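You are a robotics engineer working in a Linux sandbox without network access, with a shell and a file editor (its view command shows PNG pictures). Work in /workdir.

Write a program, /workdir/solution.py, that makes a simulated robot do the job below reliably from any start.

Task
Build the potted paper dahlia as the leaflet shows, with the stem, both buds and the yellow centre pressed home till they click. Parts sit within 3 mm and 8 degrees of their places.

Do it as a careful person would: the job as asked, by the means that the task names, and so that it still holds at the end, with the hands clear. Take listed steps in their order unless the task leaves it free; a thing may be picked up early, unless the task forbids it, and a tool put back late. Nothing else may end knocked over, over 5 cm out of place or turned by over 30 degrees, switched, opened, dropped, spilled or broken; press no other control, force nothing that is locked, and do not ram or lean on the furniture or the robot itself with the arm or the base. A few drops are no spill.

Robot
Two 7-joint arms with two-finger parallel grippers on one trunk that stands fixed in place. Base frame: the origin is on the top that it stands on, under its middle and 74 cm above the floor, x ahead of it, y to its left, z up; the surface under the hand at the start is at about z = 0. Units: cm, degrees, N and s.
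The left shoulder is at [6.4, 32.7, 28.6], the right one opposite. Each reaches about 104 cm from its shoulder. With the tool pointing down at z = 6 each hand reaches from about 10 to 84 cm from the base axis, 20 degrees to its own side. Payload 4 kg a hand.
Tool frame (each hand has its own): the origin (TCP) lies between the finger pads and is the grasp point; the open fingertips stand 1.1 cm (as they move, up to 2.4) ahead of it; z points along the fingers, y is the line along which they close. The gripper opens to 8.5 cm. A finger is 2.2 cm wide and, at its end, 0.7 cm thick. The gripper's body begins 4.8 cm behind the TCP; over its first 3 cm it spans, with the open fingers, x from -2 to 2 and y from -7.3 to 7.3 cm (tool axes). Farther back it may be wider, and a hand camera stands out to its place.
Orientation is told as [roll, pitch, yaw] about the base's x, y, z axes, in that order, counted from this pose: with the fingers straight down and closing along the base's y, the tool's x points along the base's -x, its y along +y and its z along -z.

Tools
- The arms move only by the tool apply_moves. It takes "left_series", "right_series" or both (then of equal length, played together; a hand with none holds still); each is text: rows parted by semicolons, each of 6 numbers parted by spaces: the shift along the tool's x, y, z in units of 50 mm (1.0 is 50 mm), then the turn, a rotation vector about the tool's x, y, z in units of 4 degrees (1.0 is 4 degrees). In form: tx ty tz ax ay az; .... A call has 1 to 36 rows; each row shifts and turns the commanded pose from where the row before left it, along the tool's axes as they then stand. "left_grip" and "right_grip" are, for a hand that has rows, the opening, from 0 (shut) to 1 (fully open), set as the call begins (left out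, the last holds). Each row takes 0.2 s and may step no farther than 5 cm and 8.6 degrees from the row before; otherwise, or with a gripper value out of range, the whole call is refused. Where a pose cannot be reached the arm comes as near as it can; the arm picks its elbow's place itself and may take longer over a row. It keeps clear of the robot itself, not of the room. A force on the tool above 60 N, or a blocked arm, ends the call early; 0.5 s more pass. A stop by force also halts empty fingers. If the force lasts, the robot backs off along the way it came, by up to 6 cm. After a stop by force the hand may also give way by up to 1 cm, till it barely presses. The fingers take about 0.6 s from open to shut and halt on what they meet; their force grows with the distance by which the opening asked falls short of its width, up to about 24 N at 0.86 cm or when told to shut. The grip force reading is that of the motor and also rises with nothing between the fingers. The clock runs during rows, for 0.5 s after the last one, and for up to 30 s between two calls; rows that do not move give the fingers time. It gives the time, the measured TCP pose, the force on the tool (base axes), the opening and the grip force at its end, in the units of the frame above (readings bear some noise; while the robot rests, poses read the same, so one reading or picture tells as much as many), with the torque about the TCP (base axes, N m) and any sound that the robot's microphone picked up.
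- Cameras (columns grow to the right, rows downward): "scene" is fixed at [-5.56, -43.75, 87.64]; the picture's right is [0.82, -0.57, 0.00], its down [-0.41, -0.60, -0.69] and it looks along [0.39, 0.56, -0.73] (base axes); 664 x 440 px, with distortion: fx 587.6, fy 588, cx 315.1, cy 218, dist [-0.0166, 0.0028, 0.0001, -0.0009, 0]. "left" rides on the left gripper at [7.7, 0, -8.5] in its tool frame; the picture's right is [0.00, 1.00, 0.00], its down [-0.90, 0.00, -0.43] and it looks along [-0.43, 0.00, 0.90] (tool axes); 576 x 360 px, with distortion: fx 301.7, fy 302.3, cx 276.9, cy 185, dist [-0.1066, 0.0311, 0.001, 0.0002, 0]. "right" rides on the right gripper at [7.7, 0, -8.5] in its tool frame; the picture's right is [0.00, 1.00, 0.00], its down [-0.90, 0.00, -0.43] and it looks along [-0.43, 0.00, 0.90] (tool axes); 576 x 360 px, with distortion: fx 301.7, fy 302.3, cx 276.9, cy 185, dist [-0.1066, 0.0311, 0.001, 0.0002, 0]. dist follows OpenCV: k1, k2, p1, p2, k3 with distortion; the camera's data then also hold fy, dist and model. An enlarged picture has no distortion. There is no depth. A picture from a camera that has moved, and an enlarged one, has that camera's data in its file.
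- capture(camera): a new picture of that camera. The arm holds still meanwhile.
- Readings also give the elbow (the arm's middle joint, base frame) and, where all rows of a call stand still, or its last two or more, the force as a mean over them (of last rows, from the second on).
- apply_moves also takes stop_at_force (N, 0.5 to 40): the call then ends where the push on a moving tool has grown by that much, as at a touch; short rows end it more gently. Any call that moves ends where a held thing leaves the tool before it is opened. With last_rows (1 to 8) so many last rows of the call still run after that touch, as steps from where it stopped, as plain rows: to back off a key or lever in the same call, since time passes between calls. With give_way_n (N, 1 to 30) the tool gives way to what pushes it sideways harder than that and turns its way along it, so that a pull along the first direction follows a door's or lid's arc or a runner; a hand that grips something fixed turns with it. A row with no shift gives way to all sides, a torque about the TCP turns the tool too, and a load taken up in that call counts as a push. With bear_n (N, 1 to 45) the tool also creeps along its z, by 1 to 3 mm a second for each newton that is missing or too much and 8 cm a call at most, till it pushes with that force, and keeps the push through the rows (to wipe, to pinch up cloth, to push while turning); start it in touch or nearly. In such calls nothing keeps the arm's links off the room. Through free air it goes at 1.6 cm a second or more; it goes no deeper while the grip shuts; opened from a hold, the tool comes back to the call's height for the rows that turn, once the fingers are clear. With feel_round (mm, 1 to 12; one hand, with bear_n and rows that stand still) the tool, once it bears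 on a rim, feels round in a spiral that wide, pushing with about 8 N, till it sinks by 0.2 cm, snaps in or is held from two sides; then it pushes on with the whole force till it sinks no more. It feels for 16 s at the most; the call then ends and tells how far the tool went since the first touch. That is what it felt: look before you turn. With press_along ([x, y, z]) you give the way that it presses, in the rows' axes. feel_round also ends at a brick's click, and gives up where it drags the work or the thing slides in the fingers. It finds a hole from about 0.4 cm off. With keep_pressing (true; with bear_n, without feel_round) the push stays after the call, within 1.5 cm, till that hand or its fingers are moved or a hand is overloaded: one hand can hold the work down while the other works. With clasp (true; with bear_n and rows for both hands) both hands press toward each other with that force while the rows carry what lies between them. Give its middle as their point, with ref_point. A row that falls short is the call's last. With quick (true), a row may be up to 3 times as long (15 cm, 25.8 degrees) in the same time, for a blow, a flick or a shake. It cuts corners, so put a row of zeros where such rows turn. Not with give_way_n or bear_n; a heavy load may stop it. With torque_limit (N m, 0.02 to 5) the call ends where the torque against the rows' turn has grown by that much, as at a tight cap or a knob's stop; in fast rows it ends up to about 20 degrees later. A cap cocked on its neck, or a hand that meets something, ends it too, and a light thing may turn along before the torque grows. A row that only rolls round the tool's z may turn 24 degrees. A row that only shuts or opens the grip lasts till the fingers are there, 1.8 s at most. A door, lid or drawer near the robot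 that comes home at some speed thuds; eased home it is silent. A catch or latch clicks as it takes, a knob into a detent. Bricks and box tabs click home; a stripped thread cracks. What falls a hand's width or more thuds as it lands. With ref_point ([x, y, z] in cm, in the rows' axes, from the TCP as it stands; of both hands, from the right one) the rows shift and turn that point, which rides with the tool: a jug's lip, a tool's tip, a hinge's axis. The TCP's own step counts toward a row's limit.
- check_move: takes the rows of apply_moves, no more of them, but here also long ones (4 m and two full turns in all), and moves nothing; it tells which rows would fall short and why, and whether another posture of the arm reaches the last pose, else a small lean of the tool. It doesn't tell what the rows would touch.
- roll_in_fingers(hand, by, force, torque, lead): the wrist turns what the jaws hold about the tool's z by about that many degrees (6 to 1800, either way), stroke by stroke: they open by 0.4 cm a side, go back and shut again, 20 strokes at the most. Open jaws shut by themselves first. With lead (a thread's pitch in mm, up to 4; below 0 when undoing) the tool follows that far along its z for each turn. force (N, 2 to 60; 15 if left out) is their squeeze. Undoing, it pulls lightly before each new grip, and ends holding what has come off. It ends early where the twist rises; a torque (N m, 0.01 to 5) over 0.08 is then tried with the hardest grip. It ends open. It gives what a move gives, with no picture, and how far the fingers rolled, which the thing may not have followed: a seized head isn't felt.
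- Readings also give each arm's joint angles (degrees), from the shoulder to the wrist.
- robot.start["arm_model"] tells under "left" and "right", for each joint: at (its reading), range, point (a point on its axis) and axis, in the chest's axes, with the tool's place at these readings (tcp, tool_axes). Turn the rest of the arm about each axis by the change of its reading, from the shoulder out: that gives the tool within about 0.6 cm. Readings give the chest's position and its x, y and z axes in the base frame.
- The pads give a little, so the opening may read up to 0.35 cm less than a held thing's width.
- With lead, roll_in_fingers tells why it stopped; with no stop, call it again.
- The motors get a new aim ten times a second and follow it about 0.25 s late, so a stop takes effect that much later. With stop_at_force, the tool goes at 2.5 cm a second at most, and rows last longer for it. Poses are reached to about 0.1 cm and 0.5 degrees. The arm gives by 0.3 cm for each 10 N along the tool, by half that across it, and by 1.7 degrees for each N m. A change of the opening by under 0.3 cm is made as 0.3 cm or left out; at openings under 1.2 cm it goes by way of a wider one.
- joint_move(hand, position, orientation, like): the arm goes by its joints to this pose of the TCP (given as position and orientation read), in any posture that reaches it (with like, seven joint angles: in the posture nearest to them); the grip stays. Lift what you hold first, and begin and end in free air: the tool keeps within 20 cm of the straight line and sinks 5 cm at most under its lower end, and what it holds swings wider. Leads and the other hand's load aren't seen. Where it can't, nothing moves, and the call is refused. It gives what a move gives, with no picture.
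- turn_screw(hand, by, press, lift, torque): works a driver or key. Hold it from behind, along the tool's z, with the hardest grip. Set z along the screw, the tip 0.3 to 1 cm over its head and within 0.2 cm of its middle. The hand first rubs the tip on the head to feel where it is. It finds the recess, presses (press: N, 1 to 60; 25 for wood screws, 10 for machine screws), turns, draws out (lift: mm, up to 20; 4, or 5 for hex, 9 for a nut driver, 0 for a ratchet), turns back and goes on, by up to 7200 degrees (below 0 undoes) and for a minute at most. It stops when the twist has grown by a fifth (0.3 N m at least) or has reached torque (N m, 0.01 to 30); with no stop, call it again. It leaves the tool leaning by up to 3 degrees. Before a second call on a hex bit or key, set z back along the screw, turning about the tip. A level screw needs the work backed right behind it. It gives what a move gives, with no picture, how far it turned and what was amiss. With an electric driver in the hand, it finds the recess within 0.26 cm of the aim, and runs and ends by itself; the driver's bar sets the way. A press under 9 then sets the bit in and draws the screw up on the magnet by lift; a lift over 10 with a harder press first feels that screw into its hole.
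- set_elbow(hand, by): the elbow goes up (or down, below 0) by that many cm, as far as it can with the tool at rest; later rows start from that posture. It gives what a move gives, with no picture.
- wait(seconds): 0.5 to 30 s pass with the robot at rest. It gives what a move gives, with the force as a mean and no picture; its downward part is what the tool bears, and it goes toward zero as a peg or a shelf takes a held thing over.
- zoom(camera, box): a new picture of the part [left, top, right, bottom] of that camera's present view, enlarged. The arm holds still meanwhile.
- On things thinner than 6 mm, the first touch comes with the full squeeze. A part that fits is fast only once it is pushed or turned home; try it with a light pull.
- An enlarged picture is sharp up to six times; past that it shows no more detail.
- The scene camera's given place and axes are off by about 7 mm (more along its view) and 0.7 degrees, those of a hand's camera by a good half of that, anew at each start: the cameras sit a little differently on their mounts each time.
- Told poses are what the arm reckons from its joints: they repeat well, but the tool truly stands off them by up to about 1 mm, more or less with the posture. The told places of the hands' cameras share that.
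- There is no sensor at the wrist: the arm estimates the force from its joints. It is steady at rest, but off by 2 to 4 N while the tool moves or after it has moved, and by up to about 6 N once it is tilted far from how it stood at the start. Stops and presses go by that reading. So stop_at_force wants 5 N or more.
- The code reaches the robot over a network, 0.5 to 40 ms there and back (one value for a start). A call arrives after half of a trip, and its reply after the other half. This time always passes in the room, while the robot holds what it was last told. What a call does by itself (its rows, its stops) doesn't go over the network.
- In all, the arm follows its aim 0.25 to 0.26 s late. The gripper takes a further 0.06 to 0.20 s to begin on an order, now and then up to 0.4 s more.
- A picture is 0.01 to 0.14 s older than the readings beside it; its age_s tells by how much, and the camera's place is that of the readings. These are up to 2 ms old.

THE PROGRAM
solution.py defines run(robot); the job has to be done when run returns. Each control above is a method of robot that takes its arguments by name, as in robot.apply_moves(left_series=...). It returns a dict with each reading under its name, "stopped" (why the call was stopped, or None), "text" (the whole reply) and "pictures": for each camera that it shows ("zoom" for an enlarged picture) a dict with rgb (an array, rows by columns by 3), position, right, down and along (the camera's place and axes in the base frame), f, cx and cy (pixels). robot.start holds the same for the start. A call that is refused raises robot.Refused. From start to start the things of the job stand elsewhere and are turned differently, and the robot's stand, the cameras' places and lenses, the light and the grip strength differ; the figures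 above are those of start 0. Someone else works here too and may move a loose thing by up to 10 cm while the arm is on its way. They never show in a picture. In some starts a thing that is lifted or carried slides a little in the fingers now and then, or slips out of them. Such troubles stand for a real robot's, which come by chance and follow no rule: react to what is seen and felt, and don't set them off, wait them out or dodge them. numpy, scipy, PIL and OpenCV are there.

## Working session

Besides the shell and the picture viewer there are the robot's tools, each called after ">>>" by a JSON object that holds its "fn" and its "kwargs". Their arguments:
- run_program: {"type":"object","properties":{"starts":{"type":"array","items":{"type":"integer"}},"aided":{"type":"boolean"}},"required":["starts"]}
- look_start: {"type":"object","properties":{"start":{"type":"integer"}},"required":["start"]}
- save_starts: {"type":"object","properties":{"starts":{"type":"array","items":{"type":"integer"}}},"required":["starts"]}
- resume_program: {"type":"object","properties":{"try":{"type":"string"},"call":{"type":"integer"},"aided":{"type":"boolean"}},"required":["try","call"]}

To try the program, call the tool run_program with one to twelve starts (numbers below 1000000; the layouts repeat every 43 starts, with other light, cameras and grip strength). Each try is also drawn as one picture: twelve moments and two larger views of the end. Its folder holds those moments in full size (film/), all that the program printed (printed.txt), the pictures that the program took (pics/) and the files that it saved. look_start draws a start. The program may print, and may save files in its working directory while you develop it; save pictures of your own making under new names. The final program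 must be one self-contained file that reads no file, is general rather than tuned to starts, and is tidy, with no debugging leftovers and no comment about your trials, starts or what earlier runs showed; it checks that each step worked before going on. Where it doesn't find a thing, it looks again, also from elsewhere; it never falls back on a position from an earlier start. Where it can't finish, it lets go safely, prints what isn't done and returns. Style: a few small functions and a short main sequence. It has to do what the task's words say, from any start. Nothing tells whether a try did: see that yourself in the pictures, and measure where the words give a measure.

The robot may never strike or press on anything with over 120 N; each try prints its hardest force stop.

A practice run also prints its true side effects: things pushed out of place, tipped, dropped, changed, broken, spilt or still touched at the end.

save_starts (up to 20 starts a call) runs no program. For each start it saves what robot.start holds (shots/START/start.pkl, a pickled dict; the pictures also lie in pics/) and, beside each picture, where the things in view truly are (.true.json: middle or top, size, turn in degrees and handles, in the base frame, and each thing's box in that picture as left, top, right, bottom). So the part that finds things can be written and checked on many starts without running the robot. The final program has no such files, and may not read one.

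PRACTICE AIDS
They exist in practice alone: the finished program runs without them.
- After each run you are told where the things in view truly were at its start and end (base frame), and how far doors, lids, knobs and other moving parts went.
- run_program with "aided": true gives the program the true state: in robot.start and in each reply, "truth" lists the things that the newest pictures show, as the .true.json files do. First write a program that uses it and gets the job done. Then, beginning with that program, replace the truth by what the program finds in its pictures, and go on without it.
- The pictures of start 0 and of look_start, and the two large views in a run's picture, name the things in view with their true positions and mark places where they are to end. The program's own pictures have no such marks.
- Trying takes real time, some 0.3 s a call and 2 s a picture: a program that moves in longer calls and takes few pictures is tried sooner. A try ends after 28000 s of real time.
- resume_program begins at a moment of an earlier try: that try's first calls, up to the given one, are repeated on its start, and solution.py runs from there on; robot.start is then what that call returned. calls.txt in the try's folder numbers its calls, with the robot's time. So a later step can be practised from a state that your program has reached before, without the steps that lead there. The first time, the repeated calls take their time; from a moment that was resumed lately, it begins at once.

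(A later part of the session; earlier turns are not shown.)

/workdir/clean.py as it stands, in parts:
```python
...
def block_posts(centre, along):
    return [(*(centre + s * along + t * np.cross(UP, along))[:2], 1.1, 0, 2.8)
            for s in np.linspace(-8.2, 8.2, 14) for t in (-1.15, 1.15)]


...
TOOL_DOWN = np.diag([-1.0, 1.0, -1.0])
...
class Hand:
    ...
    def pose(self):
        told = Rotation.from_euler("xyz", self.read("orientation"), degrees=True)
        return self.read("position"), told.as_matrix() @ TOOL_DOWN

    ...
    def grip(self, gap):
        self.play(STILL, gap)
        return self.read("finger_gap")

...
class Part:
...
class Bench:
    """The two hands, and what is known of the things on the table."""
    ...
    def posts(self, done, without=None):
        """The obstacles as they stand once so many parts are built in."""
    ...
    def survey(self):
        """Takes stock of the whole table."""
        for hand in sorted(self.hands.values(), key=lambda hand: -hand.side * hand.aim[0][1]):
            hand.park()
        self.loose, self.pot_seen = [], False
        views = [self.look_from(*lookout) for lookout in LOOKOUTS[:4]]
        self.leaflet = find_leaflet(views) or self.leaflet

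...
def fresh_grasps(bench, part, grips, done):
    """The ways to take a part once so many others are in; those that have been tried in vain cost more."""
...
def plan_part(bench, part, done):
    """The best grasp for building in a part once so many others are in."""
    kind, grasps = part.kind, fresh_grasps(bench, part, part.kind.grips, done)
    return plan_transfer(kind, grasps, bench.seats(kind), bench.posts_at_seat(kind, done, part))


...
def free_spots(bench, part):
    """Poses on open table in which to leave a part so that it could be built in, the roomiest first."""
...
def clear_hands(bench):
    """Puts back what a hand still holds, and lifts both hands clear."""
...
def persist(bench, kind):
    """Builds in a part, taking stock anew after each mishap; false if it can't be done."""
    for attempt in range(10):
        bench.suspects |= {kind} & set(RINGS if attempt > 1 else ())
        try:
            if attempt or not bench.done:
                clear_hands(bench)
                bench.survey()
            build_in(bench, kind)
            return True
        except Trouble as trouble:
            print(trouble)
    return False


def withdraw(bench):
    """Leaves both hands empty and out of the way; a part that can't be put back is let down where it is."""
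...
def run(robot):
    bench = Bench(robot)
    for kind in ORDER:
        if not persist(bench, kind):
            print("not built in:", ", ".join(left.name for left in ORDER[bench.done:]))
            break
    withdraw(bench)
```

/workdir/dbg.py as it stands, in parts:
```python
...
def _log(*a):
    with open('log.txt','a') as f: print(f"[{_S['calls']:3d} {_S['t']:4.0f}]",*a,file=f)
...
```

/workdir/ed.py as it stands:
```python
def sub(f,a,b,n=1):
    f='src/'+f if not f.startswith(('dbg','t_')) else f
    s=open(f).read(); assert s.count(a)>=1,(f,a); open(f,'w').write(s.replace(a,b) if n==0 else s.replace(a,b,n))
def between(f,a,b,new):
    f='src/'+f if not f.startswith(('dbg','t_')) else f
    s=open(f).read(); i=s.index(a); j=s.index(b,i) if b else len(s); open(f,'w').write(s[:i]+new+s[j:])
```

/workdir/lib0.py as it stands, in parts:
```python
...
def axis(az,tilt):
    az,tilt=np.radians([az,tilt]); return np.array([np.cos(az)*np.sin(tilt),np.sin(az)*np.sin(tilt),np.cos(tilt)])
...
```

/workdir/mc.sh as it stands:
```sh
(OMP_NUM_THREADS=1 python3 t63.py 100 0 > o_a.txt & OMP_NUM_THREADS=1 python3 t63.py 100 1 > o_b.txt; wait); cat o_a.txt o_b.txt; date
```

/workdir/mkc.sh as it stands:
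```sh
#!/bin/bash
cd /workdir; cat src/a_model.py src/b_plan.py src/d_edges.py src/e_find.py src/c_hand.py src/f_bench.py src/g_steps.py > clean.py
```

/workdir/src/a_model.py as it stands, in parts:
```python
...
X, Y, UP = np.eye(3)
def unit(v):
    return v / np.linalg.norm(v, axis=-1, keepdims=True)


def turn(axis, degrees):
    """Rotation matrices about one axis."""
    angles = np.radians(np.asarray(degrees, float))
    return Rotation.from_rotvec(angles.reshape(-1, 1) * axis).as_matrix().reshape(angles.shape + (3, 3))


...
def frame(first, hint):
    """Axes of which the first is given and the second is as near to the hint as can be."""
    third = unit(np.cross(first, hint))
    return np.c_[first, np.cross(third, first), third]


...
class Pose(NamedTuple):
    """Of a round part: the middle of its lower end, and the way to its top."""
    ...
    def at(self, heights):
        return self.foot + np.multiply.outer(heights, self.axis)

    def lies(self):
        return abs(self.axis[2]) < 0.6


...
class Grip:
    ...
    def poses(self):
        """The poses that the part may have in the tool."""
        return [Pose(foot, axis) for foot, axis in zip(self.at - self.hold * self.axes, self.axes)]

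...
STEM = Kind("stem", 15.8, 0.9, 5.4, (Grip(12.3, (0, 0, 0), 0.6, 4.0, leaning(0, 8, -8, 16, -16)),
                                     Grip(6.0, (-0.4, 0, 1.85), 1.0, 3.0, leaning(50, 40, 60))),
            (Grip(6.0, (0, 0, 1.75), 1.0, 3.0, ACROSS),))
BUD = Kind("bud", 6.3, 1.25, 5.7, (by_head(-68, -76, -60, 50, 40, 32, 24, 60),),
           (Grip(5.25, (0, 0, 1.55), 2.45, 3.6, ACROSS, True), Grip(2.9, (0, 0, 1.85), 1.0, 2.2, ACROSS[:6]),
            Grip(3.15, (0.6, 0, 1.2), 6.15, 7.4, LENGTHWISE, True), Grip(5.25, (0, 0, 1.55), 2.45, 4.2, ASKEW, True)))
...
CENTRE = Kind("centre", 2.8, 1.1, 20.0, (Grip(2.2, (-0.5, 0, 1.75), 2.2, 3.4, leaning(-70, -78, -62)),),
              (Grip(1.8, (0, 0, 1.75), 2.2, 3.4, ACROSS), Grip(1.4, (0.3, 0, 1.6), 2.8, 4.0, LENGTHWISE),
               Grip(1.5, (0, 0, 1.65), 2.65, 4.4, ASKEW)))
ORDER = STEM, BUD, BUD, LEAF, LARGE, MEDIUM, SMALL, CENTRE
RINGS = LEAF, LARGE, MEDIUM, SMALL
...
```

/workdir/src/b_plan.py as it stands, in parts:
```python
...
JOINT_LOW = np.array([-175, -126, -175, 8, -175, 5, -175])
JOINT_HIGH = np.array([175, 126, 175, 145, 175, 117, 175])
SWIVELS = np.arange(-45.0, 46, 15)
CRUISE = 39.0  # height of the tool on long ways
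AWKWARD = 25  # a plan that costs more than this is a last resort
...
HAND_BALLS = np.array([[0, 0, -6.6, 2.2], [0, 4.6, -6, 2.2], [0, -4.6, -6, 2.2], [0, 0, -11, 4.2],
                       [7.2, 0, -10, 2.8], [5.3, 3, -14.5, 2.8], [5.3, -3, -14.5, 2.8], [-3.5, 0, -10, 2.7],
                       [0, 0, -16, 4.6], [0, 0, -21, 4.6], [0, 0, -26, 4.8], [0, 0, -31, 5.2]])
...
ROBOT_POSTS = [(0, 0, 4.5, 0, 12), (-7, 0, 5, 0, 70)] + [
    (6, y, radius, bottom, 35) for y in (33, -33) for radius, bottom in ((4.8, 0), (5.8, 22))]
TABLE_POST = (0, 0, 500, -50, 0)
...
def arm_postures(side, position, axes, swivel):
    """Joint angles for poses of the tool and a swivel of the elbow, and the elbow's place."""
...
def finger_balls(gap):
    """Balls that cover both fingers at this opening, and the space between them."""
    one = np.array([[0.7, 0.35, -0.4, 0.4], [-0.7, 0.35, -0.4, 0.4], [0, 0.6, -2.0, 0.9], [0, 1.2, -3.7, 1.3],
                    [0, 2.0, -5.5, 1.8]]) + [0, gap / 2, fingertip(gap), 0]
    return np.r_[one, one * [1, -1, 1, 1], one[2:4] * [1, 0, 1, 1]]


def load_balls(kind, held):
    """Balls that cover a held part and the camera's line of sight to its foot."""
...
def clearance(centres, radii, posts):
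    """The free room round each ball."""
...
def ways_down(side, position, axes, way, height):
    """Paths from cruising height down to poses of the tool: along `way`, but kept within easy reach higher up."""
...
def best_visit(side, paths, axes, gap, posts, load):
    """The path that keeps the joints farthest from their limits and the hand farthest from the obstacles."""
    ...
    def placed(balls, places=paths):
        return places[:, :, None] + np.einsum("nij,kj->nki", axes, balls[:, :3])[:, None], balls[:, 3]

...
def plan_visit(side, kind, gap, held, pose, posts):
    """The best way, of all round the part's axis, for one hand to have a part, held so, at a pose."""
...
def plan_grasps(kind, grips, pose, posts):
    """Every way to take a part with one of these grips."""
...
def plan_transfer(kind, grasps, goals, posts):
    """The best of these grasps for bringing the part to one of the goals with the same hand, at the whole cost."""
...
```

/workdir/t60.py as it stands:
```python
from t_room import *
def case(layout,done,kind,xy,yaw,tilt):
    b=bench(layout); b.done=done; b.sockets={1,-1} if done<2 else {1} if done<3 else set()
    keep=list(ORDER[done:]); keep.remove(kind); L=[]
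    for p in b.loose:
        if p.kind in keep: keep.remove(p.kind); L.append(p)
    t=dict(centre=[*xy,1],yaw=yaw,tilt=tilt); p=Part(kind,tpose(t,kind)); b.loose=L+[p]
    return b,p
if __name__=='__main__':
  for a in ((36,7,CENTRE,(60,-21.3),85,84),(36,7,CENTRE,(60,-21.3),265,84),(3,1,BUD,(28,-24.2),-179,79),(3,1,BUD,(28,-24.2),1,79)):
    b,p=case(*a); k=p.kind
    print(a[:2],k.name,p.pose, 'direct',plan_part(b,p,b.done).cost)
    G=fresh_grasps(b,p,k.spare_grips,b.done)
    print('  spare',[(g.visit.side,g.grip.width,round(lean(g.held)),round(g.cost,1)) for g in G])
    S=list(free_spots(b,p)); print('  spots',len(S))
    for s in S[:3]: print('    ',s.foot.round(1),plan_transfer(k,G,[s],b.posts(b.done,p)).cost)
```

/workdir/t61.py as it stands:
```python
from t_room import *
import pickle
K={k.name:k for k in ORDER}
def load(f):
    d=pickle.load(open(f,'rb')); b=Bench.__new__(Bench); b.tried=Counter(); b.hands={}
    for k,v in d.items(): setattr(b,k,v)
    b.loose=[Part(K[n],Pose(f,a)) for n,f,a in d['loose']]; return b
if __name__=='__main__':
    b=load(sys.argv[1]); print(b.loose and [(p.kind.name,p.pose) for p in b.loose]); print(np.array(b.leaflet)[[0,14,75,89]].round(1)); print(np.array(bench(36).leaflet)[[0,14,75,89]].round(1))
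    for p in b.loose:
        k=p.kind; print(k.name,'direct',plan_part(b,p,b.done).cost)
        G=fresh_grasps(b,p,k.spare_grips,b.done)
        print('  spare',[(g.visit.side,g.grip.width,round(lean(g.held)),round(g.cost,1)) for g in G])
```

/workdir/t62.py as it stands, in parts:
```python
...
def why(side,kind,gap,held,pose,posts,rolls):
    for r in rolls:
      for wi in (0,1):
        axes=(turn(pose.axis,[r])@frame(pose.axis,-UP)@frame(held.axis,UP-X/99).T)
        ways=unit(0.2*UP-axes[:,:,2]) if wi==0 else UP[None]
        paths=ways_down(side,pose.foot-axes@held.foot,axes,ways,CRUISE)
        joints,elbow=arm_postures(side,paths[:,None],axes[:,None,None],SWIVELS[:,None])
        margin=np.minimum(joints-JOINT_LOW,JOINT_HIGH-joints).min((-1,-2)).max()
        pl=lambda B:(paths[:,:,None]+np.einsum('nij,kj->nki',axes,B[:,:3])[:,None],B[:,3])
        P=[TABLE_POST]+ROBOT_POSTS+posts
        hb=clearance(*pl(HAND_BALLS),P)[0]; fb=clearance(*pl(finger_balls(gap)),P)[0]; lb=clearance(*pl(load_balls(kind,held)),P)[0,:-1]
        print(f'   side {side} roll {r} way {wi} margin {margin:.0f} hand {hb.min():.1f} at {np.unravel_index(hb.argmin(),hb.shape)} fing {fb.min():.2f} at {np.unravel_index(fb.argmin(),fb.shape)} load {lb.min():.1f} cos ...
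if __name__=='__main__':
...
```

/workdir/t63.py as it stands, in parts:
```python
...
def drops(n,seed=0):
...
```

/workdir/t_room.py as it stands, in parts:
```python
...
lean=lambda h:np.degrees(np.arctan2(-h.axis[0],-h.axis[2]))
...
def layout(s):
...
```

```bash
cd /workdir && cat > t65.py <<'E'
from t63 import *
import pickle,os
if not os.path.exists('hard.pkl'):
    H=[]
    for seed,ids in ((0,(2,5,17,19,27,90)),(1,(13,15,34,36,46,49,55,62,66,72,76,85,86,89,95))):
        for i,(s,b,p) in enumerate(drops(100,seed)):
            if i in ids: H.append((s,dict(done=b.done,loose=[(q.kind.name,*q.pose) for q in b.loose],pot=b.pot,row=b.row,sockets=b.sockets,leaflet=b.leaflet,block=b.block)))
    pickle.dump(H,open('hard.pkl','wb'))
K={k.name:k for k in ORDER}
def hard():
    for s,d in pickle.load(open('hard.pkl','rb')):
        b=Bench.__new__(Bench); b.tried=Counter(); b.hands={}
        for k,v in d.items(): setattr(b,k,v)
        b.loose=[Part(K[n],Pose(f,a)) for n,f,a in d['loose']]; yield s,b,b.loose[-1]
def pinch(b,p,sight=True):
    k=p.kind; hold,gap,dep=(5.25,4.0,1.55) if k is BUD else (1.5,4.2,1.65); c0=p.pose.at(hold); posts=b.posts(b.done,p); out=[]
    for side in (1,-1):
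      for th in (-75,-65,-55,-45,-35,-20,0,20,35,45,55,65,75):
        for az in range(0,360,15):
            axes=(turn(UP,az)@turn(Y,th)@TOOL_DOWN)[None]; at=np.array([np.sign(axes[0,2,0])*-abs(th)/100,0,dep])
            held=Pose(at-hold*p.pose.axis@axes[0],p.pose.axis@axes[0])
            if k is BUD and abs(held.axis[1])>.7: continue
            ways=unit(UP+np.multiply.outer([0,1,-1,2,-2],np.cross(UP,axes[0,:,1]))); A=np.tile(axes,(5,1,1))
            paths=ways_down(side,c0-A@at,A,ways,CRUISE); L=load_balls(k,held)
            v=best_visit(side,paths,A,gap,posts,L if sight else L[:4])
            if np.isfinite(v.cost): out.append((round(v.cost,1),side,int(np.degrees(np.arctan2(-held.axis[0],-held.axis[2]))),int(np.degrees(np.arcsin(held.axis[1]))),th))
    return sorted(out)
if __name__=='__main__':
    for i,(s,b,p) in enumerate(hard()):
        if i%2!=int(sys.argv[1]): continue
        o=pinch(b,p); m=p.pose.at(p.kind.length/2)
        print(i,s,p.kind.name,b.pot[:2].round(),(m-b.pot)[:2].round(),len(o),[tuple(float(x) for x in t) for t in o[:3]],'' if o else len(pinch(b,p,False)),flush=True)
E
python3 -c "import t65"; (OMP_NUM_THREADS=1 python3 t65.py 0 > o_a.txt & OMP_NUM_THREADS=1 python3 t65.py 1 > o_b.txt; wait); cat o_a.txt o_b.txt | sort -n | sed 's/\.0//g'
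```

```text
0 16 centre [34. -1.] [-5. -4.] 0 [] 0
1 42 centre [16.  5.] [-1. -9.] 1 [(8.3, -1, -44, -53, -35)] 
2 23 centre [19. 15.] [-0. -9.] 5 [(4.4, -1, 120, 65, -45), (4.5, -1, 110, 65, -35), (7.1, -1, 125, 50, -45)] 
3 39 bud [30. 29.] [5. 0.] 0 [] 0
4 24 centre [23.  6.] [-9. -4.] 0 [] 0
5 6 centre [35. -4.] [ 2. -8.] 5 [(6, -1, 14, 72, 55), (6.2, -1, -34, -72, -35), (6.2, -1, -24, -72, -45)] 
6 18 bud [33.  8.] [-10.  11.] 0 [] 0
7 24 centre [23.  6.] [-2. -6.] 0 [] 0
8 38 centre [41.  3.] [-5. -5.] 0 [] 0
9 23 centre [19. 15.] [ 5. -4.] 1 [(13.4, -1, -123, -78, 65)] 
10 4 centre [35. 11.] [-5.  4.] 0 [] 0
11 26 centre [26.  9.] [-8. -2.] 0 [] 0
12 32 bud [46.  9.] [-5. -1.] 0 [] 0
13 35 centre [25.  8.] [ 5. -2.] 0 [] 0
14 33 centre [14. 19.] [ 44. -20.] 12 [(6.5, 1, -138, -11, 55), (7.6, -1, -138, -11, 55), (7.6, 1, 103, 11, -20)] 
15 26 centre [26.  9.] [ 24. -12.] 0 [] 0
16 22 centre [28. -0.] [-7. -1.] 0 [] 0
17 19 bud [33.  9.] [-3.  5.] 0 [] 0
18 38 centre [41.  3.] [ 6. -2.] 0 [] 0
19 29 bud [37.  2.] [ 13. -15.] 0 [] 0
20 6 centre [35. -4.] [ 1. -5.] 0 [] 0
```

```bash
cd /workdir && cat > t66.py <<'E'
from t61 import *
from t60 import case
b=load('runs/071_start4336/bench0.pkl'); p=b.loose[0]
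for b,p in [(b,p)]+[case(3,1,BUD,(28,-24.2),y,79) for y in (55,65,75)]:
    k=p.kind; t0=time.time(); print(k.name,p.pose.foot.round(1),'direct',plan_part(b,p,b.done).cost,time.time()-t0)
    G=sorted(fresh_grasps(b,p,k.spare_grips,b.done),key=by_cost)
    print('  spare',[(g.visit.side,g.grip.opening,round(lean(g.held)),round(float(g.cost),1),unit(g.visit.path[4]-g.visit.path[5]).round(1).tolist()) for g in G[:4]],time.time()-t0)
    for s in free_spots(b,p):
        g=plan_transfer(k,G,[s],b.posts(b.done,p)); print('    ',s.foot.round(1),g.cost,g.grip and (g.grip.opening,g.held.axis.round(2)),time.time()-t0)
        if np.isfinite(g.cost): break
E
python3 t66.py
```

```text
centre [ 58.5 -20.6   0.9] direct inf 0.10471200942993164
  spare [(-1, 4.0, 0, 31.8, [0.0, 0.0, 1.0]), (-1, 4.0, 0, 39.9, [0.0, 0.0, 1.0]), (-1, 4.4, 55, 47.9, [0.0, 0.0, 1.0]), (-1, 4.4, 45, 51.9, [0.0, 0.0, 1.0])] 1.8266448974609375
     [23.9 11.2  0.9] 36.95603081615768 (4.0, array([ 0.  , -0.99, -0.1 ])) 1.9912803173065186
bud [ 29.8 -21.7   0.2] direct inf 0.22406864166259766
  spare [(1, 4.2, -79, 48.5, [0.0, -0.7, 0.7])] 1.8841705322265625
     [41.8 14.5  0.2] 48.524860658727974 (4.2, array([ 0.79,  0.6 , -0.15])) 2.072465181350708
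bud [ 29.3 -21.4   0.2] direct inf 0.2176837921142578
  spare [] 1.891308069229126
     [41.3 14.8  0.2] inf None 2.0755481719970703
     [38.2 14.5  0.2] inf None 2.359027624130249
     [43.1 12.3  0.2] inf None 2.6685051918029785
     [36.9 11.7  0.2] inf None 2.8842294216156006
     [41.8  9.5  0.2] inf None 3.2057979106903076
     [38.7  9.2  0.2] inf None 3.4110960960388184
     [47.3 14.8  0.2] inf None 3.5972166061401367
     [44.2 14.5  0.2] inf None 3.9262871742248535
     [49.1 12.3  0.2] inf None 4.169478893280029
     [42.9 11.7  0.2] inf None 4.410451173782349
     [47.8  9.5  0.2] inf None 4.669995069503784
     [44.7  9.2  0.2] inf None 4.881664991378784
     [50.3 14.8  0.2] inf None 5.052614688873291
     [47.2 14.5  0.2] inf None 5.304889917373657
     [52.1 12.3  0.2] inf None 5.55784797668457
     [45.9 11.7  0.2] inf None 5.782571077346802
     [50.8  9.5  0.2] inf None 5.962709903717041
     [47.7  9.2  0.2] inf None 6.2024548053741455
     [47.3 17.8  0.2] inf None 6.3925981521606445
     [44.2 17.5  0.2] inf None 6.634816408157349
     [49.1 15.3  0.2] inf None 6.864612340927124
     [42.9 14.7  0.2] inf None 7.073564052581787
     [47.8 12.5  0.2] inf None 7.302610874176025
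     [44.7 12.2  0.2] inf None 7.5052807331085205
     [38.3 20.8  0.2] inf None 7.682993650436401
     [35.2 20.5  0.2] inf None 7.925422191619873
     [40.1 18.3  0.2] inf None 8.228912353515625
     [33.9 17.7  0.2] inf None 8.467450141906738
     [38.8 15.5  0.2] inf None 8.742873668670654
     [35.7 15.2  0.2] inf None 8.984352111816406
     [50.3 17.8  0.2] inf None 9.19122314453125
     [47.2 17.5  0.2] inf None 9.505677700042725
     [52.1 15.3  0.2] inf None 9.722750902175903
     [45.9 14.7  0.2] inf None 9.943941593170166
     [50.8 12.5  0.2] inf None 10.118947982788086
     [47.7 12.2  0.2] inf None 10.31266736984253
bud [ 28.8 -21.2   0.2] direct inf 0.21094155311584473
  spare [] 1.7403054237365723
     [40.8 15.   0.2] inf None 1.9817543029785156
     [37.8 14.2  0.2] inf None 2.26399564743042
     [43.  12.8  0.2] inf None 2.539567708969116
     [37.  11.2  0.2] inf None 2.78025221824646
     [42.2  9.8  0.2] inf None 3.0764710903167725
     [39.2  9.   0.2] inf None 3.315866231918335
     [46.8 15.   0.2] inf None 3.596755027770996
     [43.8 14.2  0.2] inf None 3.9166946411132812
     [49.  12.8  0.2] inf None 4.2018797397613525
     [43.  11.2  0.2] inf None 4.472493886947632
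     [48.2  9.8  0.2] inf None 4.758153438568115
     [45.2  9.   0.2] inf None 4.992600202560425
     [49.8 15.   0.2] inf None 5.292611122131348
     [46.8 14.2  0.2] inf None 5.6890411376953125
     [52.  12.8  0.2] inf None 5.930629253387451
     [46.  11.2  0.2] inf None 6.160884857177734
     [51.2  9.8  0.2] inf None 6.413675308227539
     [48.2  9.   0.2] inf None 6.625719308853149
     [46.8 18.   0.2] inf None 6.888361930847168
     [43.8 17.2  0.2] inf None 7.195374011993408
     [49.  15.8  0.2] inf None 7.450374364852905
     [43.  14.2  0.2] inf None 7.726773738861084
     [48.2 12.8  0.2] inf None 8.008373022079468
     [45.2 12.   0.2] inf None 8.251083374023438
     [37.8 21.   0.2] inf None 8.443191289901733
     [34.8 20.2  0.2] inf None 8.704179763793945
     [40.  18.8  0.2] inf None 8.952595233917236
     [34.  17.2  0.2] inf None 9.168145418167114
     [39.2 15.8  0.2] inf None 9.464503526687622
     [36.2 15.   0.2] inf None 9.709407806396484
     [49.8 18.   0.2] inf None 9.974766492843628
     [46.8 17.2  0.2] inf None 10.346474170684814
     [52.  15.8  0.2] inf None 10.596094131469727
     [46.  14.2  0.2] inf None 10.832295894622803
     [51.2 12.8  0.2] inf None 11.097657442092896
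     [48.2 12.   0.2] inf None 11.313366651535034
```

```bash
cd /workdir && cat > t67.py <<'E'
from t61 import *
from t60 import case
import t65
b,p=case(3,1,BUD,(28,-24.2),65,79); posts=b.posts(1,p); k=BUD
print(t65.pinch(b,p)[:6]); print(t65.pinch(b,p,False)[:6])
g=k.spare_grips[0]
for side in (1,-1):
  for held in g.poses()[:8]:
    axes=(frame(p.pose.axis,-UP)@frame(held.axis,UP-X/99).T)[None]
    h=unit(p.pose.axis*[1,1,0])
    for ways in (unit(UP+h)[None],):
        paths=ways_down(side,p.pose.foot-axes@held.foot,axes,ways,CRUISE)
        joints,elbow=arm_postures(side,paths[:,None],axes[:,None,None],SWIVELS[:,None])
        M=np.minimum(joints-JOINT_LOW,JOINT_HIGH-joints)[0]; j=M.min((-1,-2)).argmax()
        pl=lambda B:(paths[:,:,None]+np.einsum('nij,kj->nki',axes,B[:,:3])[:,None],B[:,3])
        P=[TABLE_POST]+ROBOT_POSTS+posts
        hb=clearance(*pl(HAND_BALLS),P)[0]; fb=clearance(*pl(finger_balls(g.opening)),P)[0]; lb=clearance(*pl(load_balls(k,held)),P)[0,:-1]
        print(f'side {side} lean {lean(held):.0f} margin {M[j].min():.0f} at {np.unravel_index(M[j].argmin(),M[j].shape)} hand {hb.min():.1f} at {np.unravel_index(hb.argmin(),hb.shape)} fing {fb.min():.2f} at {np.unravel_index(fb.argmin(),fb.shape)} load {lb.min():.1f}'.replace('np.int64',''),paths[0,:,:].round().tolist() if lean(held)>78 else '')
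E
python3 t67.py
```

```text
[]
[]
side 1 lean -79 margin 17 at ((3), (3)) hand -1.7 at ((2), (5)) fing 0.35 at ((1), (4)) load -0.1 
side 1 lean 79 margin 17 at ((3), (3)) hand -1.1 at ((5), (4)) fing 0.35 at ((1), (9)) load -0.5 [[9.0, -19.0, 39.0], [13.0, -27.0, 30.0], [17.0, -31.0, 22.0], [23.0, -35.0, 13.0], [26.0, -29.0, 6.0], [27.0, -26.0, 3.0]]
side 1 lean -65 margin -8 at ((3), (3)) hand -3.5 at ((2), (5)) fing 0.36 at ((5), (0)) load 0.8 
side 1 lean 65 margin -8 at ((3), (3)) hand 0.3 at ((2), (8)) fing 0.36 at ((5), (1)) load 0.4 
side 1 lean -95 margin 32 at ((5), (5)) hand -1.7 at ((5), (9)) fing -3.43 at ((1), (4)) load 0.8 
side 1 lean 95 margin 31 at ((0), (5)) hand -2.5 at ((5), (6)) fing -3.43 at ((1), (9)) load -1.4 [[9.0, -28.0, 39.0], [13.0, -35.0, 30.0], [18.0, -38.0, 21.0], [23.0, -35.0, 13.0], [26.0, -28.0, 6.0], [27.0, -26.0, 3.0]]
side 1 lean -55 margin -8 at ((3), (3)) hand -3.5 at ((2), (5)) fing 0.26 at ((5), (0)) load 0.8 
side 1 lean 55 margin -8 at ((3), (3)) hand -0.1 at ((2), (8)) fing 0.26 at ((5), (1)) load 0.6 
side -1 lean -79 margin -4 at ((4), (3)) hand 1.4 at ((5), (1)) fing 0.52 at ((5), (0)) load 0.8 
side -1 lean 79 margin -4 at ((4), (3)) hand -1.1 at ((5), (4)) fing 0.52 at ((5), (0)) load -0.5 [[12.0, -59.0, 39.0], [16.0, -51.0, 30.0], [19.0, -43.0, 22.0], [23.0, -35.0, 13.0], [26.0, -29.0, 6.0], [27.0, -26.0, 3.0]]
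side -1 lean -65 margin -12 at ((4), (3)) hand 3.0 at ((5), (1)) fing 0.36 at ((5), (0)) load 0.8 
side -1 lean 65 margin -12 at ((4), (3)) hand 1.3 at ((5), (4)) fing 0.36 at ((5), (1)) load 0.4 
side -1 lean -95 margin 2 at ((3), (3)) hand -1.7 at ((5), (9)) fing 0.05 at ((5), (4)) load 0.8 
side -1 lean 95 margin 2 at ((3), (3)) hand -2.5 at ((5), (6)) fing 0.05 at ((5), (9)) load -1.4 [[15.0, -65.0, 39.0], [17.0, -51.0, 30.0], [19.0, -43.0, 21.0], [23.0, -35.0, 13.0], [26.0, -28.0, 6.0], [27.0, -26.0, 3.0]]
side -1 lean -55 margin -15 at ((5), (3)) hand 3.2 at ((5), (1)) fing 0.26 at ((5), (0)) load 0.8 
side -1 lean 55 margin -15 at ((5), (3)) hand 3.2 at ((5), (2)) fing 0.26 at ((5), (1)) load 0.6 
```

```bash
cd /workdir && python3 - <<'E'
from ed import *
between('b_plan.py','def plan_visit(','def plan_grasps(','''def plan_visit(side, kind, gap, held, pose, posts):
    """The best way, of all round the part's axis, for one hand to have a part, held so, at a pose."""
    if pose.lies():
        axes = turn(pose.axis, [0, -10, 10] * 2) @ frame(pose.axis, -UP) @ frame(held.axis, UP - X / 99).T
        ways = unit(np.r_[0.2 * UP - axes[:3, :, 2], UP - axes[:3, :, 2] * (kind in RINGS)])
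    else:
        axes = turn(pose.axis, np.arange(0, 360, 15)) @ frame(pose.axis, X) @ frame(held.axis, Y).T
        ways = np.tile(pose.axis * np.sign(pose.axis[2]), (len(axes), 1))
        if kind in RINGS and pose.foot[2] < 6 and held.axis[0]:  # aslant, a ring comes out from under the flower
            axes, ways = np.r_[axes, axes], np.r_[ways, -axes[:, :, 2]]
    paths = ways_down(side, pose.foot - axes @ held.foot, axes, ways, CRUISE + 6 * (kind is STEM))
    visit = best_visit(side, paths, axes, gap, posts, load_balls(kind, held))
    if kind in (BUD, CENTRE) and pose.lies() and (np.isinf(visit.cost) or abs(axes[0, 2, 1]) > 0.12):
        return plan_tight_visit(side, kind, gap, held, pose, posts, axes[0])
    return visit


def plan_tight_visit(side, kind, gap, held, pose, posts, axes):
    """For a part that lies in a tight spot: the tool may lean any way that keeps its pads level, and come in low."""
    axes = turn(pose.axis, np.arange(-60, 61, 10)) @ axes
    axes = axes[abs(axes[:, 2, 1]) < 0.12]
    ways = unit(UP + np.multiply.outer([0, 1, -1, 1, -1, 3, -3], np.cross(UP, axes[:, :, 1])))
    corners = np.concatenate([*(4 * ways[:3] + 7 * UP), *(13 * ways[3:])])
    axes, ways = np.tile(axes, (len(ways), 1, 1)), ways.reshape(-1, 3)
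    position = pose.foot - axes @ held.foot
    paths = ways_down(side, position + corners - 10 * UP, axes, UP, CRUISE)
    paths[:, 4], paths[:, 5] = position + 4 * ways, position
    visit = best_visit(side, paths, axes, gap, posts, load_balls(kind, held))
    return visit._replace(cost=visit.cost + AWKWARD)


''')
E
./mkc.sh; python3 t66.py | grep -v "inf None"; bash mc.sh
```

```text
centre [ 58.5 -20.6   0.9] direct inf 0.0935664176940918
  spare [(-1, 4.0, 0, 31.8, [0.0, 0.0, 1.0]), (-1, 4.0, 0, 39.9, [0.0, 0.0, 1.0]), (-1, 4.4, 55, 47.9, [0.0, 0.0, 1.0]), (-1, 4.4, 45, 51.9, [0.0, 0.0, 1.0])] 1.8501076698303223
     [23.9 11.2  0.9] 36.95603081615768 (4.0, array([ 0.  , -0.99, -0.1 ])) 2.025010585784912
bud [ 29.8 -21.7   0.2] direct 28.20395996420869 0.29603099822998047
  spare [(1, 3.6, -79, 30.5, [-0.4, -0.6, 0.7]), (1, 3.6, -65, 31.6, [-0.4, -0.6, 0.7]), (1, 3.6, 65, 36.0, [-0.4, -0.6, 0.7]), (1, 4.2, -79, 43.7, [0.0, -0.7, 0.7])] 2.247406005859375
     [41.8 14.5  0.2] 30.488921974156828 (3.6, array([ 0.98,  0.  , -0.19])) 2.4352521896362305
bud [ 29.3 -21.4   0.2] direct 27.659843899418487 0.2929964065551758
  spare [(1, 3.6, -79, 27.9, [-0.3, -0.6, 0.7]), (1, 3.6, -65, 31.0, [-0.3, -0.6, 0.7]), (1, 3.6, 65, 37.5, [-0.3, -0.6, 0.7]), (1, 2.2, -65, 44.5, [-0.3, -0.6, 0.7])] 2.2508771419525146
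     [41.3 14.8  0.2] 27.9244901721323 (3.6, array([ 0.98,  0.  , -0.19])) 2.44612193107605
bud [ 28.8 -21.2   0.2] direct 27.898263780078402 0.26090359687805176
  spare [(1, 3.6, -79, 27.1, [-0.2, -0.7, 0.7]), (1, 2.2, -65, 43.9, [-0.2, -0.7, 0.7]), (-1, 4.2, -55, 47.8, [0.3, -0.7, 0.7]), (-1, 4.2, -45, 50.6, [0.3, -0.6, 0.7])] 2.2256627082824707
     [40.8 15.   0.2] 27.13886274360115 (3.6, array([ 0.98,  0.  , -0.19])) 2.4634883403778076
2 16 centre 7 [30. -5.] pot -0.9 (pot -0.9)
19 39 bud 2 [36. 30.] pot -0.1 (pot -0.1)
[(('bud', 'NONE'), 1), (('bud', 'direct'), 43), (('bud', 'spare'), 18), (('centre', 'NONE'), 1), (('centre', 'direct'), 20), (('centre', 'spare'), 17)] 81
13 18 bud 1 [23. 19.] medium ring 1.5 (pot 7.2)
15 24 centre 7 [21. -1.] pot 0.6 (pot 0.6)
46 4 centre 7 [31. 16.] pot -0.1 (pot -0.1)
49 26 centre 7 [18.  7.] pot 1.7 (pot 1.7)
55 32 bud 2 [41.  8.] pot -0.3 (pot -0.3)
62 35 centre 7 [30.  6.] pot -0.2 (pot -0.2)
66 33 centre 7 [58. -1.] leaflet 0.1 (pot 42.1)
72 26 centre 7 [50. -3.] leaflet -0.5 (pot 20.0)
76 22 centre 7 [21. -1.] pot 1.2 (pot 1.2)
86 38 centre 7 [47.  1.] pot -0.0 (pot -0.0)
89 29 bud 2 [ 49. -14.] leaflet -0.5 (pot 12.9)
95 6 centre 7 [36. -9.] pot -0.7 (pot -0.7)
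[(('bud', 'NONE'), 3), (('bud', 'direct'), 47), (('bud', 'spare'), 11), (('centre', 'NONE'), 9), (('centre', 'direct'), 15), (('centre', 'spare'), 15)] 91
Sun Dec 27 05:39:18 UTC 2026
```

```bash
cd /workdir && python3 - <<'E'
from ed import *
sub('b_plan.py','''    axes = axes[abs(axes[:, 2, 1]) < 0.12]
''','''    tilts = abs(axes[:, 2, 1])
    axes = axes[tilts <= max(tilts.min(), LEVEL)]
''')
sub('b_plan.py','abs(axes[0, 2, 1]) > 0.12','abs(axes[0, 2, 1]) > LEVEL')
sub('b_plan.py','PARK =','LEVEL = 0.12  # the greatest slope of a line between the pads that counts as level\nPARK =')
E
./mkc.sh; mkdir -p old && cp final_070.py old/clean.py && cp t_room.py tool_layouts.py old/ && cat tool_layouts.py | head -20
(OMP_NUM_THREADS=1 python3 t_room.py $(seq 0 42) > o_a.txt 2>&1 & OMP_NUM_THREADS=1 python3 old/t_room.py $(seq 0 42) > o_b.txt 2>&1; wait); sed -i 's/ [0-9]*s$//' o_a.txt o_b.txt; diff o_b.txt o_a.txt; wc -l o_a.txt
```

```text
import json,pickle,glob,os,numpy as np,sys
short={'plaster-filled pot':'pot','leaf ring':'leaf','large petal ring':'L','medium petal ring':'M','small petal ring':'S','dahlia stem':'stem','dahlia bud':'bud','dahlia centre':'ctr','leaflet':'lf'}
def things(s):
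    T={}
    for c in ['scene','left','right']:
        for t in json.load(open(f'/workdir/shots/{s}/pics/000_{c}.true.json'))['things']:
            T[(t['name'],tuple(t['centre']))]=t
    return list(T.values())
if __name__=='__main__':
  for s in sorted(int(x) for x in os.listdir('shots')):
    if s<20: continue
    d=pickle.load(open(f'shots/{s}/start.pkl','rb'))
    print(s,'cam',d['pictures']['scene']['position'].round(),' '.join(f"{short[t['name']]}({t['centre'][0]:.0f},{t['centre'][1]:.0f}"+(f",t{t['tilt']}" if t['tilt'] else '')+")" for t in things(s) if t['name'] in short), d['arm_model']['left']['point'][0],d['arm_model']['right']['point'][0])
Still running in the background as job /tmp/bash_jobs.1000/f76e481768f9 (pid 19332).
```

```bash
cd /workdir; cat o_a.txt | cut -c1-220; wc -l o_b.txt
```

```text
0 ste:L8/1 bud:R-68/1 bud:L-76/7 lea:R-32/5 lar:L-0/0 med:L-0/0 sma:R-0/1 cen:L-78/12 26s
1 ste:R-0/1 bud:L-68/1 bud:R-76/15 lea:L-0/0 lar:L-16/1 med:R-0/0 sma:R-0/0 cen:R-78/5 27s
2 ste:R8/1 bud:L-68/4 bud:R50/5 lea:R-16/1 lar:L-16/2 med:R-0/0 sma:R-0/0 absent 24s
3 ste:R-0/1 bud:L-68/0 bud:R-76/15 lea:R-0/0 lar:R-16/2 med:R-0/0 sma:L-16/11 cen:R-70/1 23s
4 [move bud w1.0 -79/9] [move cen w2.2 -79/1] ste:R8/1 bud:L-68/2 bud:L-68/8 lea:R-0/0 lar:L-0/0 med:R-0/0 sma:R-0/0 cen:L-70/2 28s
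5 [move bud w2.45 -95/9] ste:L-0/1 bud:L-76/3 bud:L50/24 lea:R-16/2 lar:L-0/0 med:R-32/10 sma:L8/4 cen:L-70/11 6s
6 [move cen w2.8 -0/6] ste:R8/1 bud:L-68/2 bud:R-68/3 lea:R-0/0 lar:L-0/0 med:L-0/0 sma:L-0/0 cen:R-70/0 28s
7 ste:L8/1 bud:R-68/2 bud:L-68/12 lea:R-16/2 lar:L-0/0 med:R-0/0 sma:R-0/0 cen:L-70/1 27s
8 ste:L8/1 bud:R-68/1 bud:R-68/2 lea:L-0/0 lar:L-0/0 med:R-0/0 sma:R-0/1 cen:R-70/1 26s
9 ste:R8/1 bud:R-76/3 bud:L-76/14 lea:L-16/4 lar:L-16/3 med:R-0/0 sma:R-0/0 cen:R-70/0 27s
10 ste:R8/1 bud:R-76/2 [move bud w2.45 79/3] bud:L40/17 lea:R-16/1 lar:L-16/3 med:R-0/0 sma:L-8/3 cen:R-70/1 29s
11 [move cen w2.8 -0/7] ste:L-0/1 bud:R-68/1 bud:L-76/7 lea:R-0/1 lar:L-0/0 med:L-0/0 sma:R8/7 cen:R-70/0 26s
12 ste:R8/1 bud:L-68/2 bud:R-68/3 lea:L-16/2 lar:L-16/2 med:R-16/1 sma:R-0/1 absent 26s
13 ste:L8/1 bud:R-68/1 bud:L-76/2 lea:R-16/1 lar:L-0/0 med:R-0/0 sma:R-0/0 cen:L-62/10 26s
14 [move cen w2.2 -79/1] ste:R8/1 bud:L-68/2 bud:L32/10 lea:L-16/2 lar:L-0/1 med:R-0/0 sma:L-0/0 cen:L-78/10 28s
15 ste:R-0/1 bud:R-68/1 bud:R-60/10 lea:R-0/0 lar:R-16/2 med:R-0/0 sma:L8/5 cen:R-70/2 28s
16 ste:R-0/1 bud:R-68/1 bud:L-68/2 lea:R-16/1 lar:L-0/0 med:L-0/0 sma:R-0/0 cen:R-70/1 26s
17 ste:R8/1 bud:R-68/1 [move bud w2.45 -79/3] bud:R-76/5 lea:R-16/1 lar:L-0/0 med:L-0/0 sma:R-0/0 cen:L-70/1 26s
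18 ste:R8/1 bud:R-68/2 bud:L-76/2 lea:L-0/0 lar:L-0/0 med:R-0/0 sma:R-0/0 cen:R-78/10 24s
19 ste:L8/1 bud:L-68/1 bud:R-76/5 lea:R-0/0 lar:L-0/0 med:L-0/0 sma:R-32/9 cen:R-78/4 25s
20 [move bud w1.0 79/8] ste:R8/1 bud:L-68/1 bud:L-68/1 lea:R-0/0 lar:L-0/0 med:R-0/0 sma:R-0/0 cen:L-78/3 26s
21 [move bud w2.45 -79/13] ste:L-0/1 bud:R-68/0 bud:L-76/5 lea:L-24/8 lar:L-0/0 med:R-16/1 sma:R8/3 cen:R-70/1 27s
22 [move cen w2.2 79/4] ste:L8/1 bud:L-68/2 bud:R50/15 lea:L-16/1 lar:L-0/0 med:R-0/0 sma:R-0/0 cen:R-78/7 31s
23 [move cen w2.2 -79/3] ste:R8/1 bud:R-68/0 bud:L-76/8 lea:L-16/2 lar:L-16/1 med:R-0/0 sma:R-0/0 cen:L-78/3 42s
24 o_b.txt
```

```bash
cd /workdir && top -bn1 | head -12; kill -- -$(cat /tmp/bash_jobs.1000/f76e481768f9/pid); diff <(sed 's/ [0-9]*s$//' o_b.txt) <(sed 's/ [0-9]*s$//' o_a.txt); head -3 o_b.txt; cat > t68.py <<'E'
import cProfile,pstats
from t_room import *
cProfile.run('layout(0)','o.prof'); pstats.Stats('o.prof').sort_stats('cumtime').print_stats(14)
E
python3 t68.py | cut -c1-150
```

```text
top - 05:50:40 up 20:32,  0 users,  load average: 2.52, 2.13, 1.46
Tasks: 87 total, 3 running, 84 sleep, 0 d-sleep, 0 stopped, 0 zombie
%Cpu(s): 76.7 us, 23.3 sy,  0.0 ni,  0.0 id,  0.0 wa,  0.0 hi,  0.0 si,  0.0 st 
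MiB Mem :   3984.7 total,   2409.3 free,    548.5 used,   1322.7 buff/cache     
MiB Swap:      0.0 total,      0.0 free,      0.0 used.   3436.2 avail Mem 

  PID USER      PR  NI    VIRT    RES    SHR S  %CPU  %MEM     TIME+ COMMAND
19343 agent     20   0  435712 117412  49740 R 100.0   2.9  10:21.24 python3.13
19346 agent     20   0  428768 101516  49480 R  97.7   2.5  10:22.67 python3.13
    1 root      10 -10   67876  14964  10036 S   4.9   0.4   9:21.67 process_a+
  443 root      20   0    5568   1088    956 S   4.9   0.0   0:06.05 memfd:sea+
    2 root      20   0       0      0      0 S   0.0   0.0   0:00.03 kthreadd
0 ste:L8/1 bud:R-68/1 bud:L-76/7 lea:R-32/5 lar:L-0/0 med:L-0/0 sma:R-0/1 cen:L-78/12 26s
1 ste:R-0/1 bud:L-68/1 bud:R-76/15 lea:L-0/0 lar:L-16/1 med:R-0/0 sma:R-0/0 cen:R-78/5 28s
2 ste:R8/1 bud:L-68/4 bud:R50/5 lea:R-16/1 lar:L-16/2 med:R-0/0 sma:R-0/0 absent 24s
0 ste:L8/1 bud:R-68/1 bud:L-76/7 lea:R-32/5 lar:L-0/0 med:L-0/0 sma:R-0/1 cen:L-78/12 24s
Sun Dec 27 05:51:04 2026    o.prof

         567643 function calls (567635 primitive calls) in 23.797 seconds

   Ordered by: cumulative time
   List reduced from 159 to 14 due to restriction <14>

   ncalls  tottime  percall  cumtime  percall filename:lineno(function)
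        1    0.000    0.000   23.798   23.798 {built-in method builtins.exec}
        1    0.000    0.000   23.798   23.798 <string>:1(<module>)
        1    0.001    0.001   23.798   23.798 /workdir/t_room.py:23(layout)
      591    0.058    0.000   23.731    0.040 /workdir/clean.py:260(plan_visit)
       44    0.001    0.000   23.683    0.538 /workdir/clean.py:1055(plan_part)
      647    1.508    0.002   23.093    0.036 /workdir/clean.py:231(best_visit)
       44    0.010    0.000   21.832    0.496 /workdir/clean.py:1046(fresh_grasps)
      474    0.010    0.000   21.809    0.046 /workdir/clean.py:292(plan_grasps)
     2588   18.555    0.007   19.636    0.008 /workdir/clean.py:208(clearance)
        8    0.002    0.000   19.195    2.399 /workdir/clean.py:1084(make_room)
       44    0.002    0.000    1.841    0.042 /workdir/clean.py:302(plan_transfer)
    13769    1.521    0.000    1.521    0.000 {method 'reduce' of 'numpy.ufunc' objects}
     7173    0.021    0.000    0.993    0.000 {method 'min' of 'numpy.ndarray' objects}
```

```bash
cd /workdir && cat > x21.py <<'E'
def _run(robot):
    b=Bench(robot); b.done=1; b.tried['x']=1
    clear_hands(b)
    b.block=block_posts(np.array((42.5,-44.6,0)),turn(UP,-84)@X)
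    b.survey()
    for kind in ORDER[1:3]:
        ok=persist(b,kind); _log('EXP RESULT',kind.name,ok)
        if not ok: break
    withdraw(b)
E
cat clean.py dbg.py x21.py | sed 's/for attempt in range(10)/for attempt in range(3)/' > solution.py
```

```text
(no output)
```

>>> {"fn": "resume_program", "kwargs": {"try": "070_start4346", "call": 88}}

```text
start 4346: the program ran to its end; ended at 567 s after 185 calls; force stops 0; side effects: none; picture: runs/072_start4346/film.png
truly, at the start (base frame, cm): plaster-filled pot middle [28.8, -17.3, 3.8], turned -98.0 degrees; leaf ring middle [22.0, 4.9, 0.7], turned 149.0 degrees; large petal ring middle [23.6, -53.9, 1.3], turned 159.0 degrees; medium petal ring middle [46.3, -4.4, 1.6], turned 87.0 degrees; small petal ring middle [16.8, -25.9, 1.6], turned 1.0 degrees; dahlia stem middle [42.5, -44.6, 8.6], turned -84.0 degrees; dahlia bud middle [14.2, -14.7, 0.8], turned 153.0 degrees; dahlia bud middle [17.8, -38.8, 0.8], turned -131.0 degrees; dahlia centre middle [40.9, -29.6, 1.0], turned 110.0 degrees; drilled block middle [42.5, -44.6, 1.4], turned -84.0 degrees; leaflet middle [66.7, -21.6, 13.3], turned -95.0 degrees
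truly, at the end (base frame, cm): plaster-filled pot middle [28.8, -17.3, 3.8], turned -98.0 degrees; leaf ring middle [22.0, 4.9, 0.7], turned 149.0 degrees; large petal ring middle [23.6, -53.9, 1.3], turned 159.0 degrees; medium petal ring middle [46.3, -4.4, 1.6], turned 87.0 degrees; small petal ring middle [16.8, -25.9, 1.6], turned 1.0 degrees; dahlia stem middle [28.8, -17.3, 13.3], turned 127.0 degrees; dahlia bud middle [28.4, -20.3, 8.8], turned -56.0 degrees; dahlia bud middle [29.2, -14.4, 8.8], turned 61.0 degrees; dahlia centre middle [40.9, -29.6, 1.0], turned 110.0 degrees
the bud slipped out of the fingers
```

```bash
cd /workdir; cp final_070.py solution.py; cut -c1-170 runs/072_start4346/log.txt
```

```text
[  9  199] measure v4 left leaf ring 0.5 q 0.46 mid (22.21 4.24 0.65) tilt 0 az -180
[ 10  199] measure v5 left medium ring 0.5 q 0.47 mid (46.30 -4.94 1.60) tilt 0 az -180
[ 11  199] measure v6 left centre 0.5 q 0.22 mid (68.43 18.11 1.05) tilt 84 az -6
[ 12  199] measure v7 left centre 0.5 q 0.15 mid (68.41 17.98 1.40) tilt 0 az -180
[ 15  207] measure v9 left small ring 0.5 q 0.19 mid (63.94 44.86 1.60) tilt 0 az -180
[ 16  207] measure v10 left centre 0.5 q 0.21 mid (69.36 26.89 1.05) tilt 84 az 1
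[ 17  207] measure v11 left centre 0.5 q 0.20 mid (69.38 26.89 1.40) tilt 0 az -180
[ 25  221] pot v15 (28.85 -17.04 0.00) (0.13 0.99 0.00) q 0.42
[ 26  221] measure v16 right large ring 0.5 q 0.54 mid (23.80 -53.39 1.35) tilt 0 az -180
[ 27  221] measure v17 right small ring 0.5 q 0.43 mid (16.91 -25.53 1.59) tilt 0 az -180
[ 28  221] measure v18 right bud 0.5 q 0.52 mid (14.29 -14.43 0.80) tilt 79 az 153
[ 29  221] measure v19 right centre 0.5 q 0.47 mid (40.94 -29.29 1.05) tilt 84 az 109
[ 35  242] measure v21 left bud 0.2 q 0.30 mid (29.01 -14.40 9.05) tilt 0 az -180
[ 36  242] share v22 bud 0.00
[ 41  253] measure v23 right bud 0.2 q 0.38 mid (28.29 -19.95 9.15) tilt 0 az -180
[ 42  253] share v24 bud 0.00
[ 43  255] IN PLACE None
[ 64  326] measure v33 right bud 0.5 q 0.42 mid (27.91 -24.65 0.80) tilt 79 az 57
[ 64  326] TAKE bud 1 cost 27.8 width 2.45 lean -79 (26.8 -26.4 2.7)
[ 68  352] measure v34 left bud 0.3 q 0.43 mid (27.82 -24.43 0.80) tilt 79 az 57
[ 70  353] measure v35 left bud 0.15 q 0.47 mid (27.88 -24.34 0.80) tilt 79 az 56
[ 75  359]    squeezed gap 2.36 force 16.5
[ 79  368] carried cost 0.0 (38.9 7.3 2.7)
[ 79  368] PUT DOWN bud (41.7 11.6 0.2)
[ 87  378] measure v37 left bud 0.5 q 0.47 mid (39.98 8.57 0.79) tilt 79 az 51
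[ 87  378] TAKE bud 1 cost 0.0 width 2.45 lean -68 (38.6 6.8 2.7)
[ 90  383] measure v38 left bud 0.3 q 0.49 mid (40.10 8.76 0.80) tilt 79 az 51
[ 92  384] measure v39 left bud 0.15 q 0.47 mid (40.12 8.83 0.80) tilt 79 az 51
[ 97  390]    squeezed gap 2.36 force 16.2
[ 98  392]     left {} (38.33 6.61 6.81) F (0 1 -2) gap 1.87 heard None | stopped in row 3 (left hand): the held thing left the tool
[ 98  392] TROUBLE take the bud slipped out of the fingers
[105  407] measure v41 left leaf ring 0.5 q 0.46 mid (22.21 4.24 0.65) tilt 0 az -180
[106  407] measure v42 left medium ring 0.5 q 0.47 mid (46.28 -4.95 1.61) tilt 0 az -180
[107  407] measure v43 left bud 0.5 q 0.46 mid (39.81 3.86 0.80) tilt 79 az 68
[108  407] measure v44 left centre 0.5 q 0.22 mid (68.42 18.11 1.05) tilt 84 az -6
[109  407] measure v45 left centre 0.5 q 0.15 mid (68.39 17.98 1.40) tilt 0 az -180
[112  415] measure v47 left small ring 0.5 q 0.19 mid (63.97 44.86 1.60) tilt 0 az -180
[113  415] measure v48 left centre 0.5 q 0.23 mid (69.97 26.43 1.05) tilt 84 az 91
[114  415] measure v49 left centre 0.5 q 0.20 mid (69.37 26.91 1.41) tilt 0 az -180
[118  426] pot v51 (28.86 -17.01 0.00) (0.13 0.99 0.00) q 0.41
[119  426] measure v52 right large ring 0.5 q 0.55 mid (23.88 -53.32 1.36) tilt 0 az -180
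[120  426] measure v53 right small ring 0.5 q 0.43 mid (16.95 -25.49 1.60) tilt 0 az -180
[121  426] measure v54 right bud 0.5 q 0.53 mid (14.30 -14.41 0.80) tilt 79 az 153
[122  426] measure v55 right centre 0.5 q 0.47 mid (40.96 -29.21 1.04) tilt 84 az 110
[124  435] TAKE bud 1 cost 1.2 width 2.45 lean -76 (39.0 1.9 2.7)
[128  451] measure v57 left bud 0.3 q 0.50 mid (39.79 4.14 0.80) tilt 79 az 68
[130  452] measure v58 left bud 0.15 q 0.49 mid (39.79 4.18 0.81) tilt 79 az 68
[135  458]    squeezed gap 2.36 force 17.1
[138  462] grip v59 bud q 0.44 F 16.7 gap 2.32 at (0.01 -0.02 1.61) lean (-75.9 2.7) tilt 79
[140  469] carried cost 0.1 (30.3 -13.0 11.3)
[143  472] seat v60 q 0.67 (29.13 -14.43 5.70) moved (-0.12 -0.37 0.00) 
[144  472] grip v61 bud q 0.53 F 16.3 gap 2.32 at (0.18 -0.03 1.62) lean (-74.0 3.6) tilt 2
[146  477] entered (-0.03 -0.09 0.71)
[150  484]     left {'stop_at_force': 6} (29.92 -13.84 13.61) F (2 -1 2) gap 0.0 heard None | stopped in row 19 (left hand): FORCE
[151  487]     left {'bear_n': 18} (29.86 -13.95 13.38) F (0 1 17) gap 0.0 heard snap | None
[154  491] EXP RESULT bud True
[154  491] TAKE bud -1 cost 15.2 width 2.45 lean -76 (16.3 -15.1 2.7)
[158  514] measure v62 right bud 0.3 q 0.53 mid (14.29 -14.80 0.78) tilt 79 az 152
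[160  515] measure v63 right bud 0.15 q 0.53 mid (14.24 -14.73 0.76) tilt 79 az 152
[165  521]    squeezed gap 2.36 force 17.9
[168  525] grip v64 bud q 0.54 F 17.1 gap 2.36 at (0.00 -0.01 1.63) lean (-76.0 0.3) tilt 79
[170  541] carried cost 1.6 (28.8 -21.9 11.3)
[173  545] seat v65 q 0.67 (28.36 -20.22 5.70) moved (0.03 0.15 0.00) 
[174  545] grip v66 bud q 0.51 F 17.2 gap 2.36 at (-0.08 -0.00 1.70) lean (-76.2 0.4) tilt 0
[176  549] entered (0.04 -0.07 0.79)
[180  556]     right {'stop_at_force': 6} (28.69 -21.34 13.51) F (1 -2 3) gap 0.0 heard None | stopped in row 20 (right hand): FORCE
[181  559]     right {'bear_n': 18} (28.62 -21.16 13.30) F (2 0 18) gap 0.0 heard snap | None
[184  564] EXP RESULT bud True
[185  567] END real 466 cpu 50 pictures 66
```

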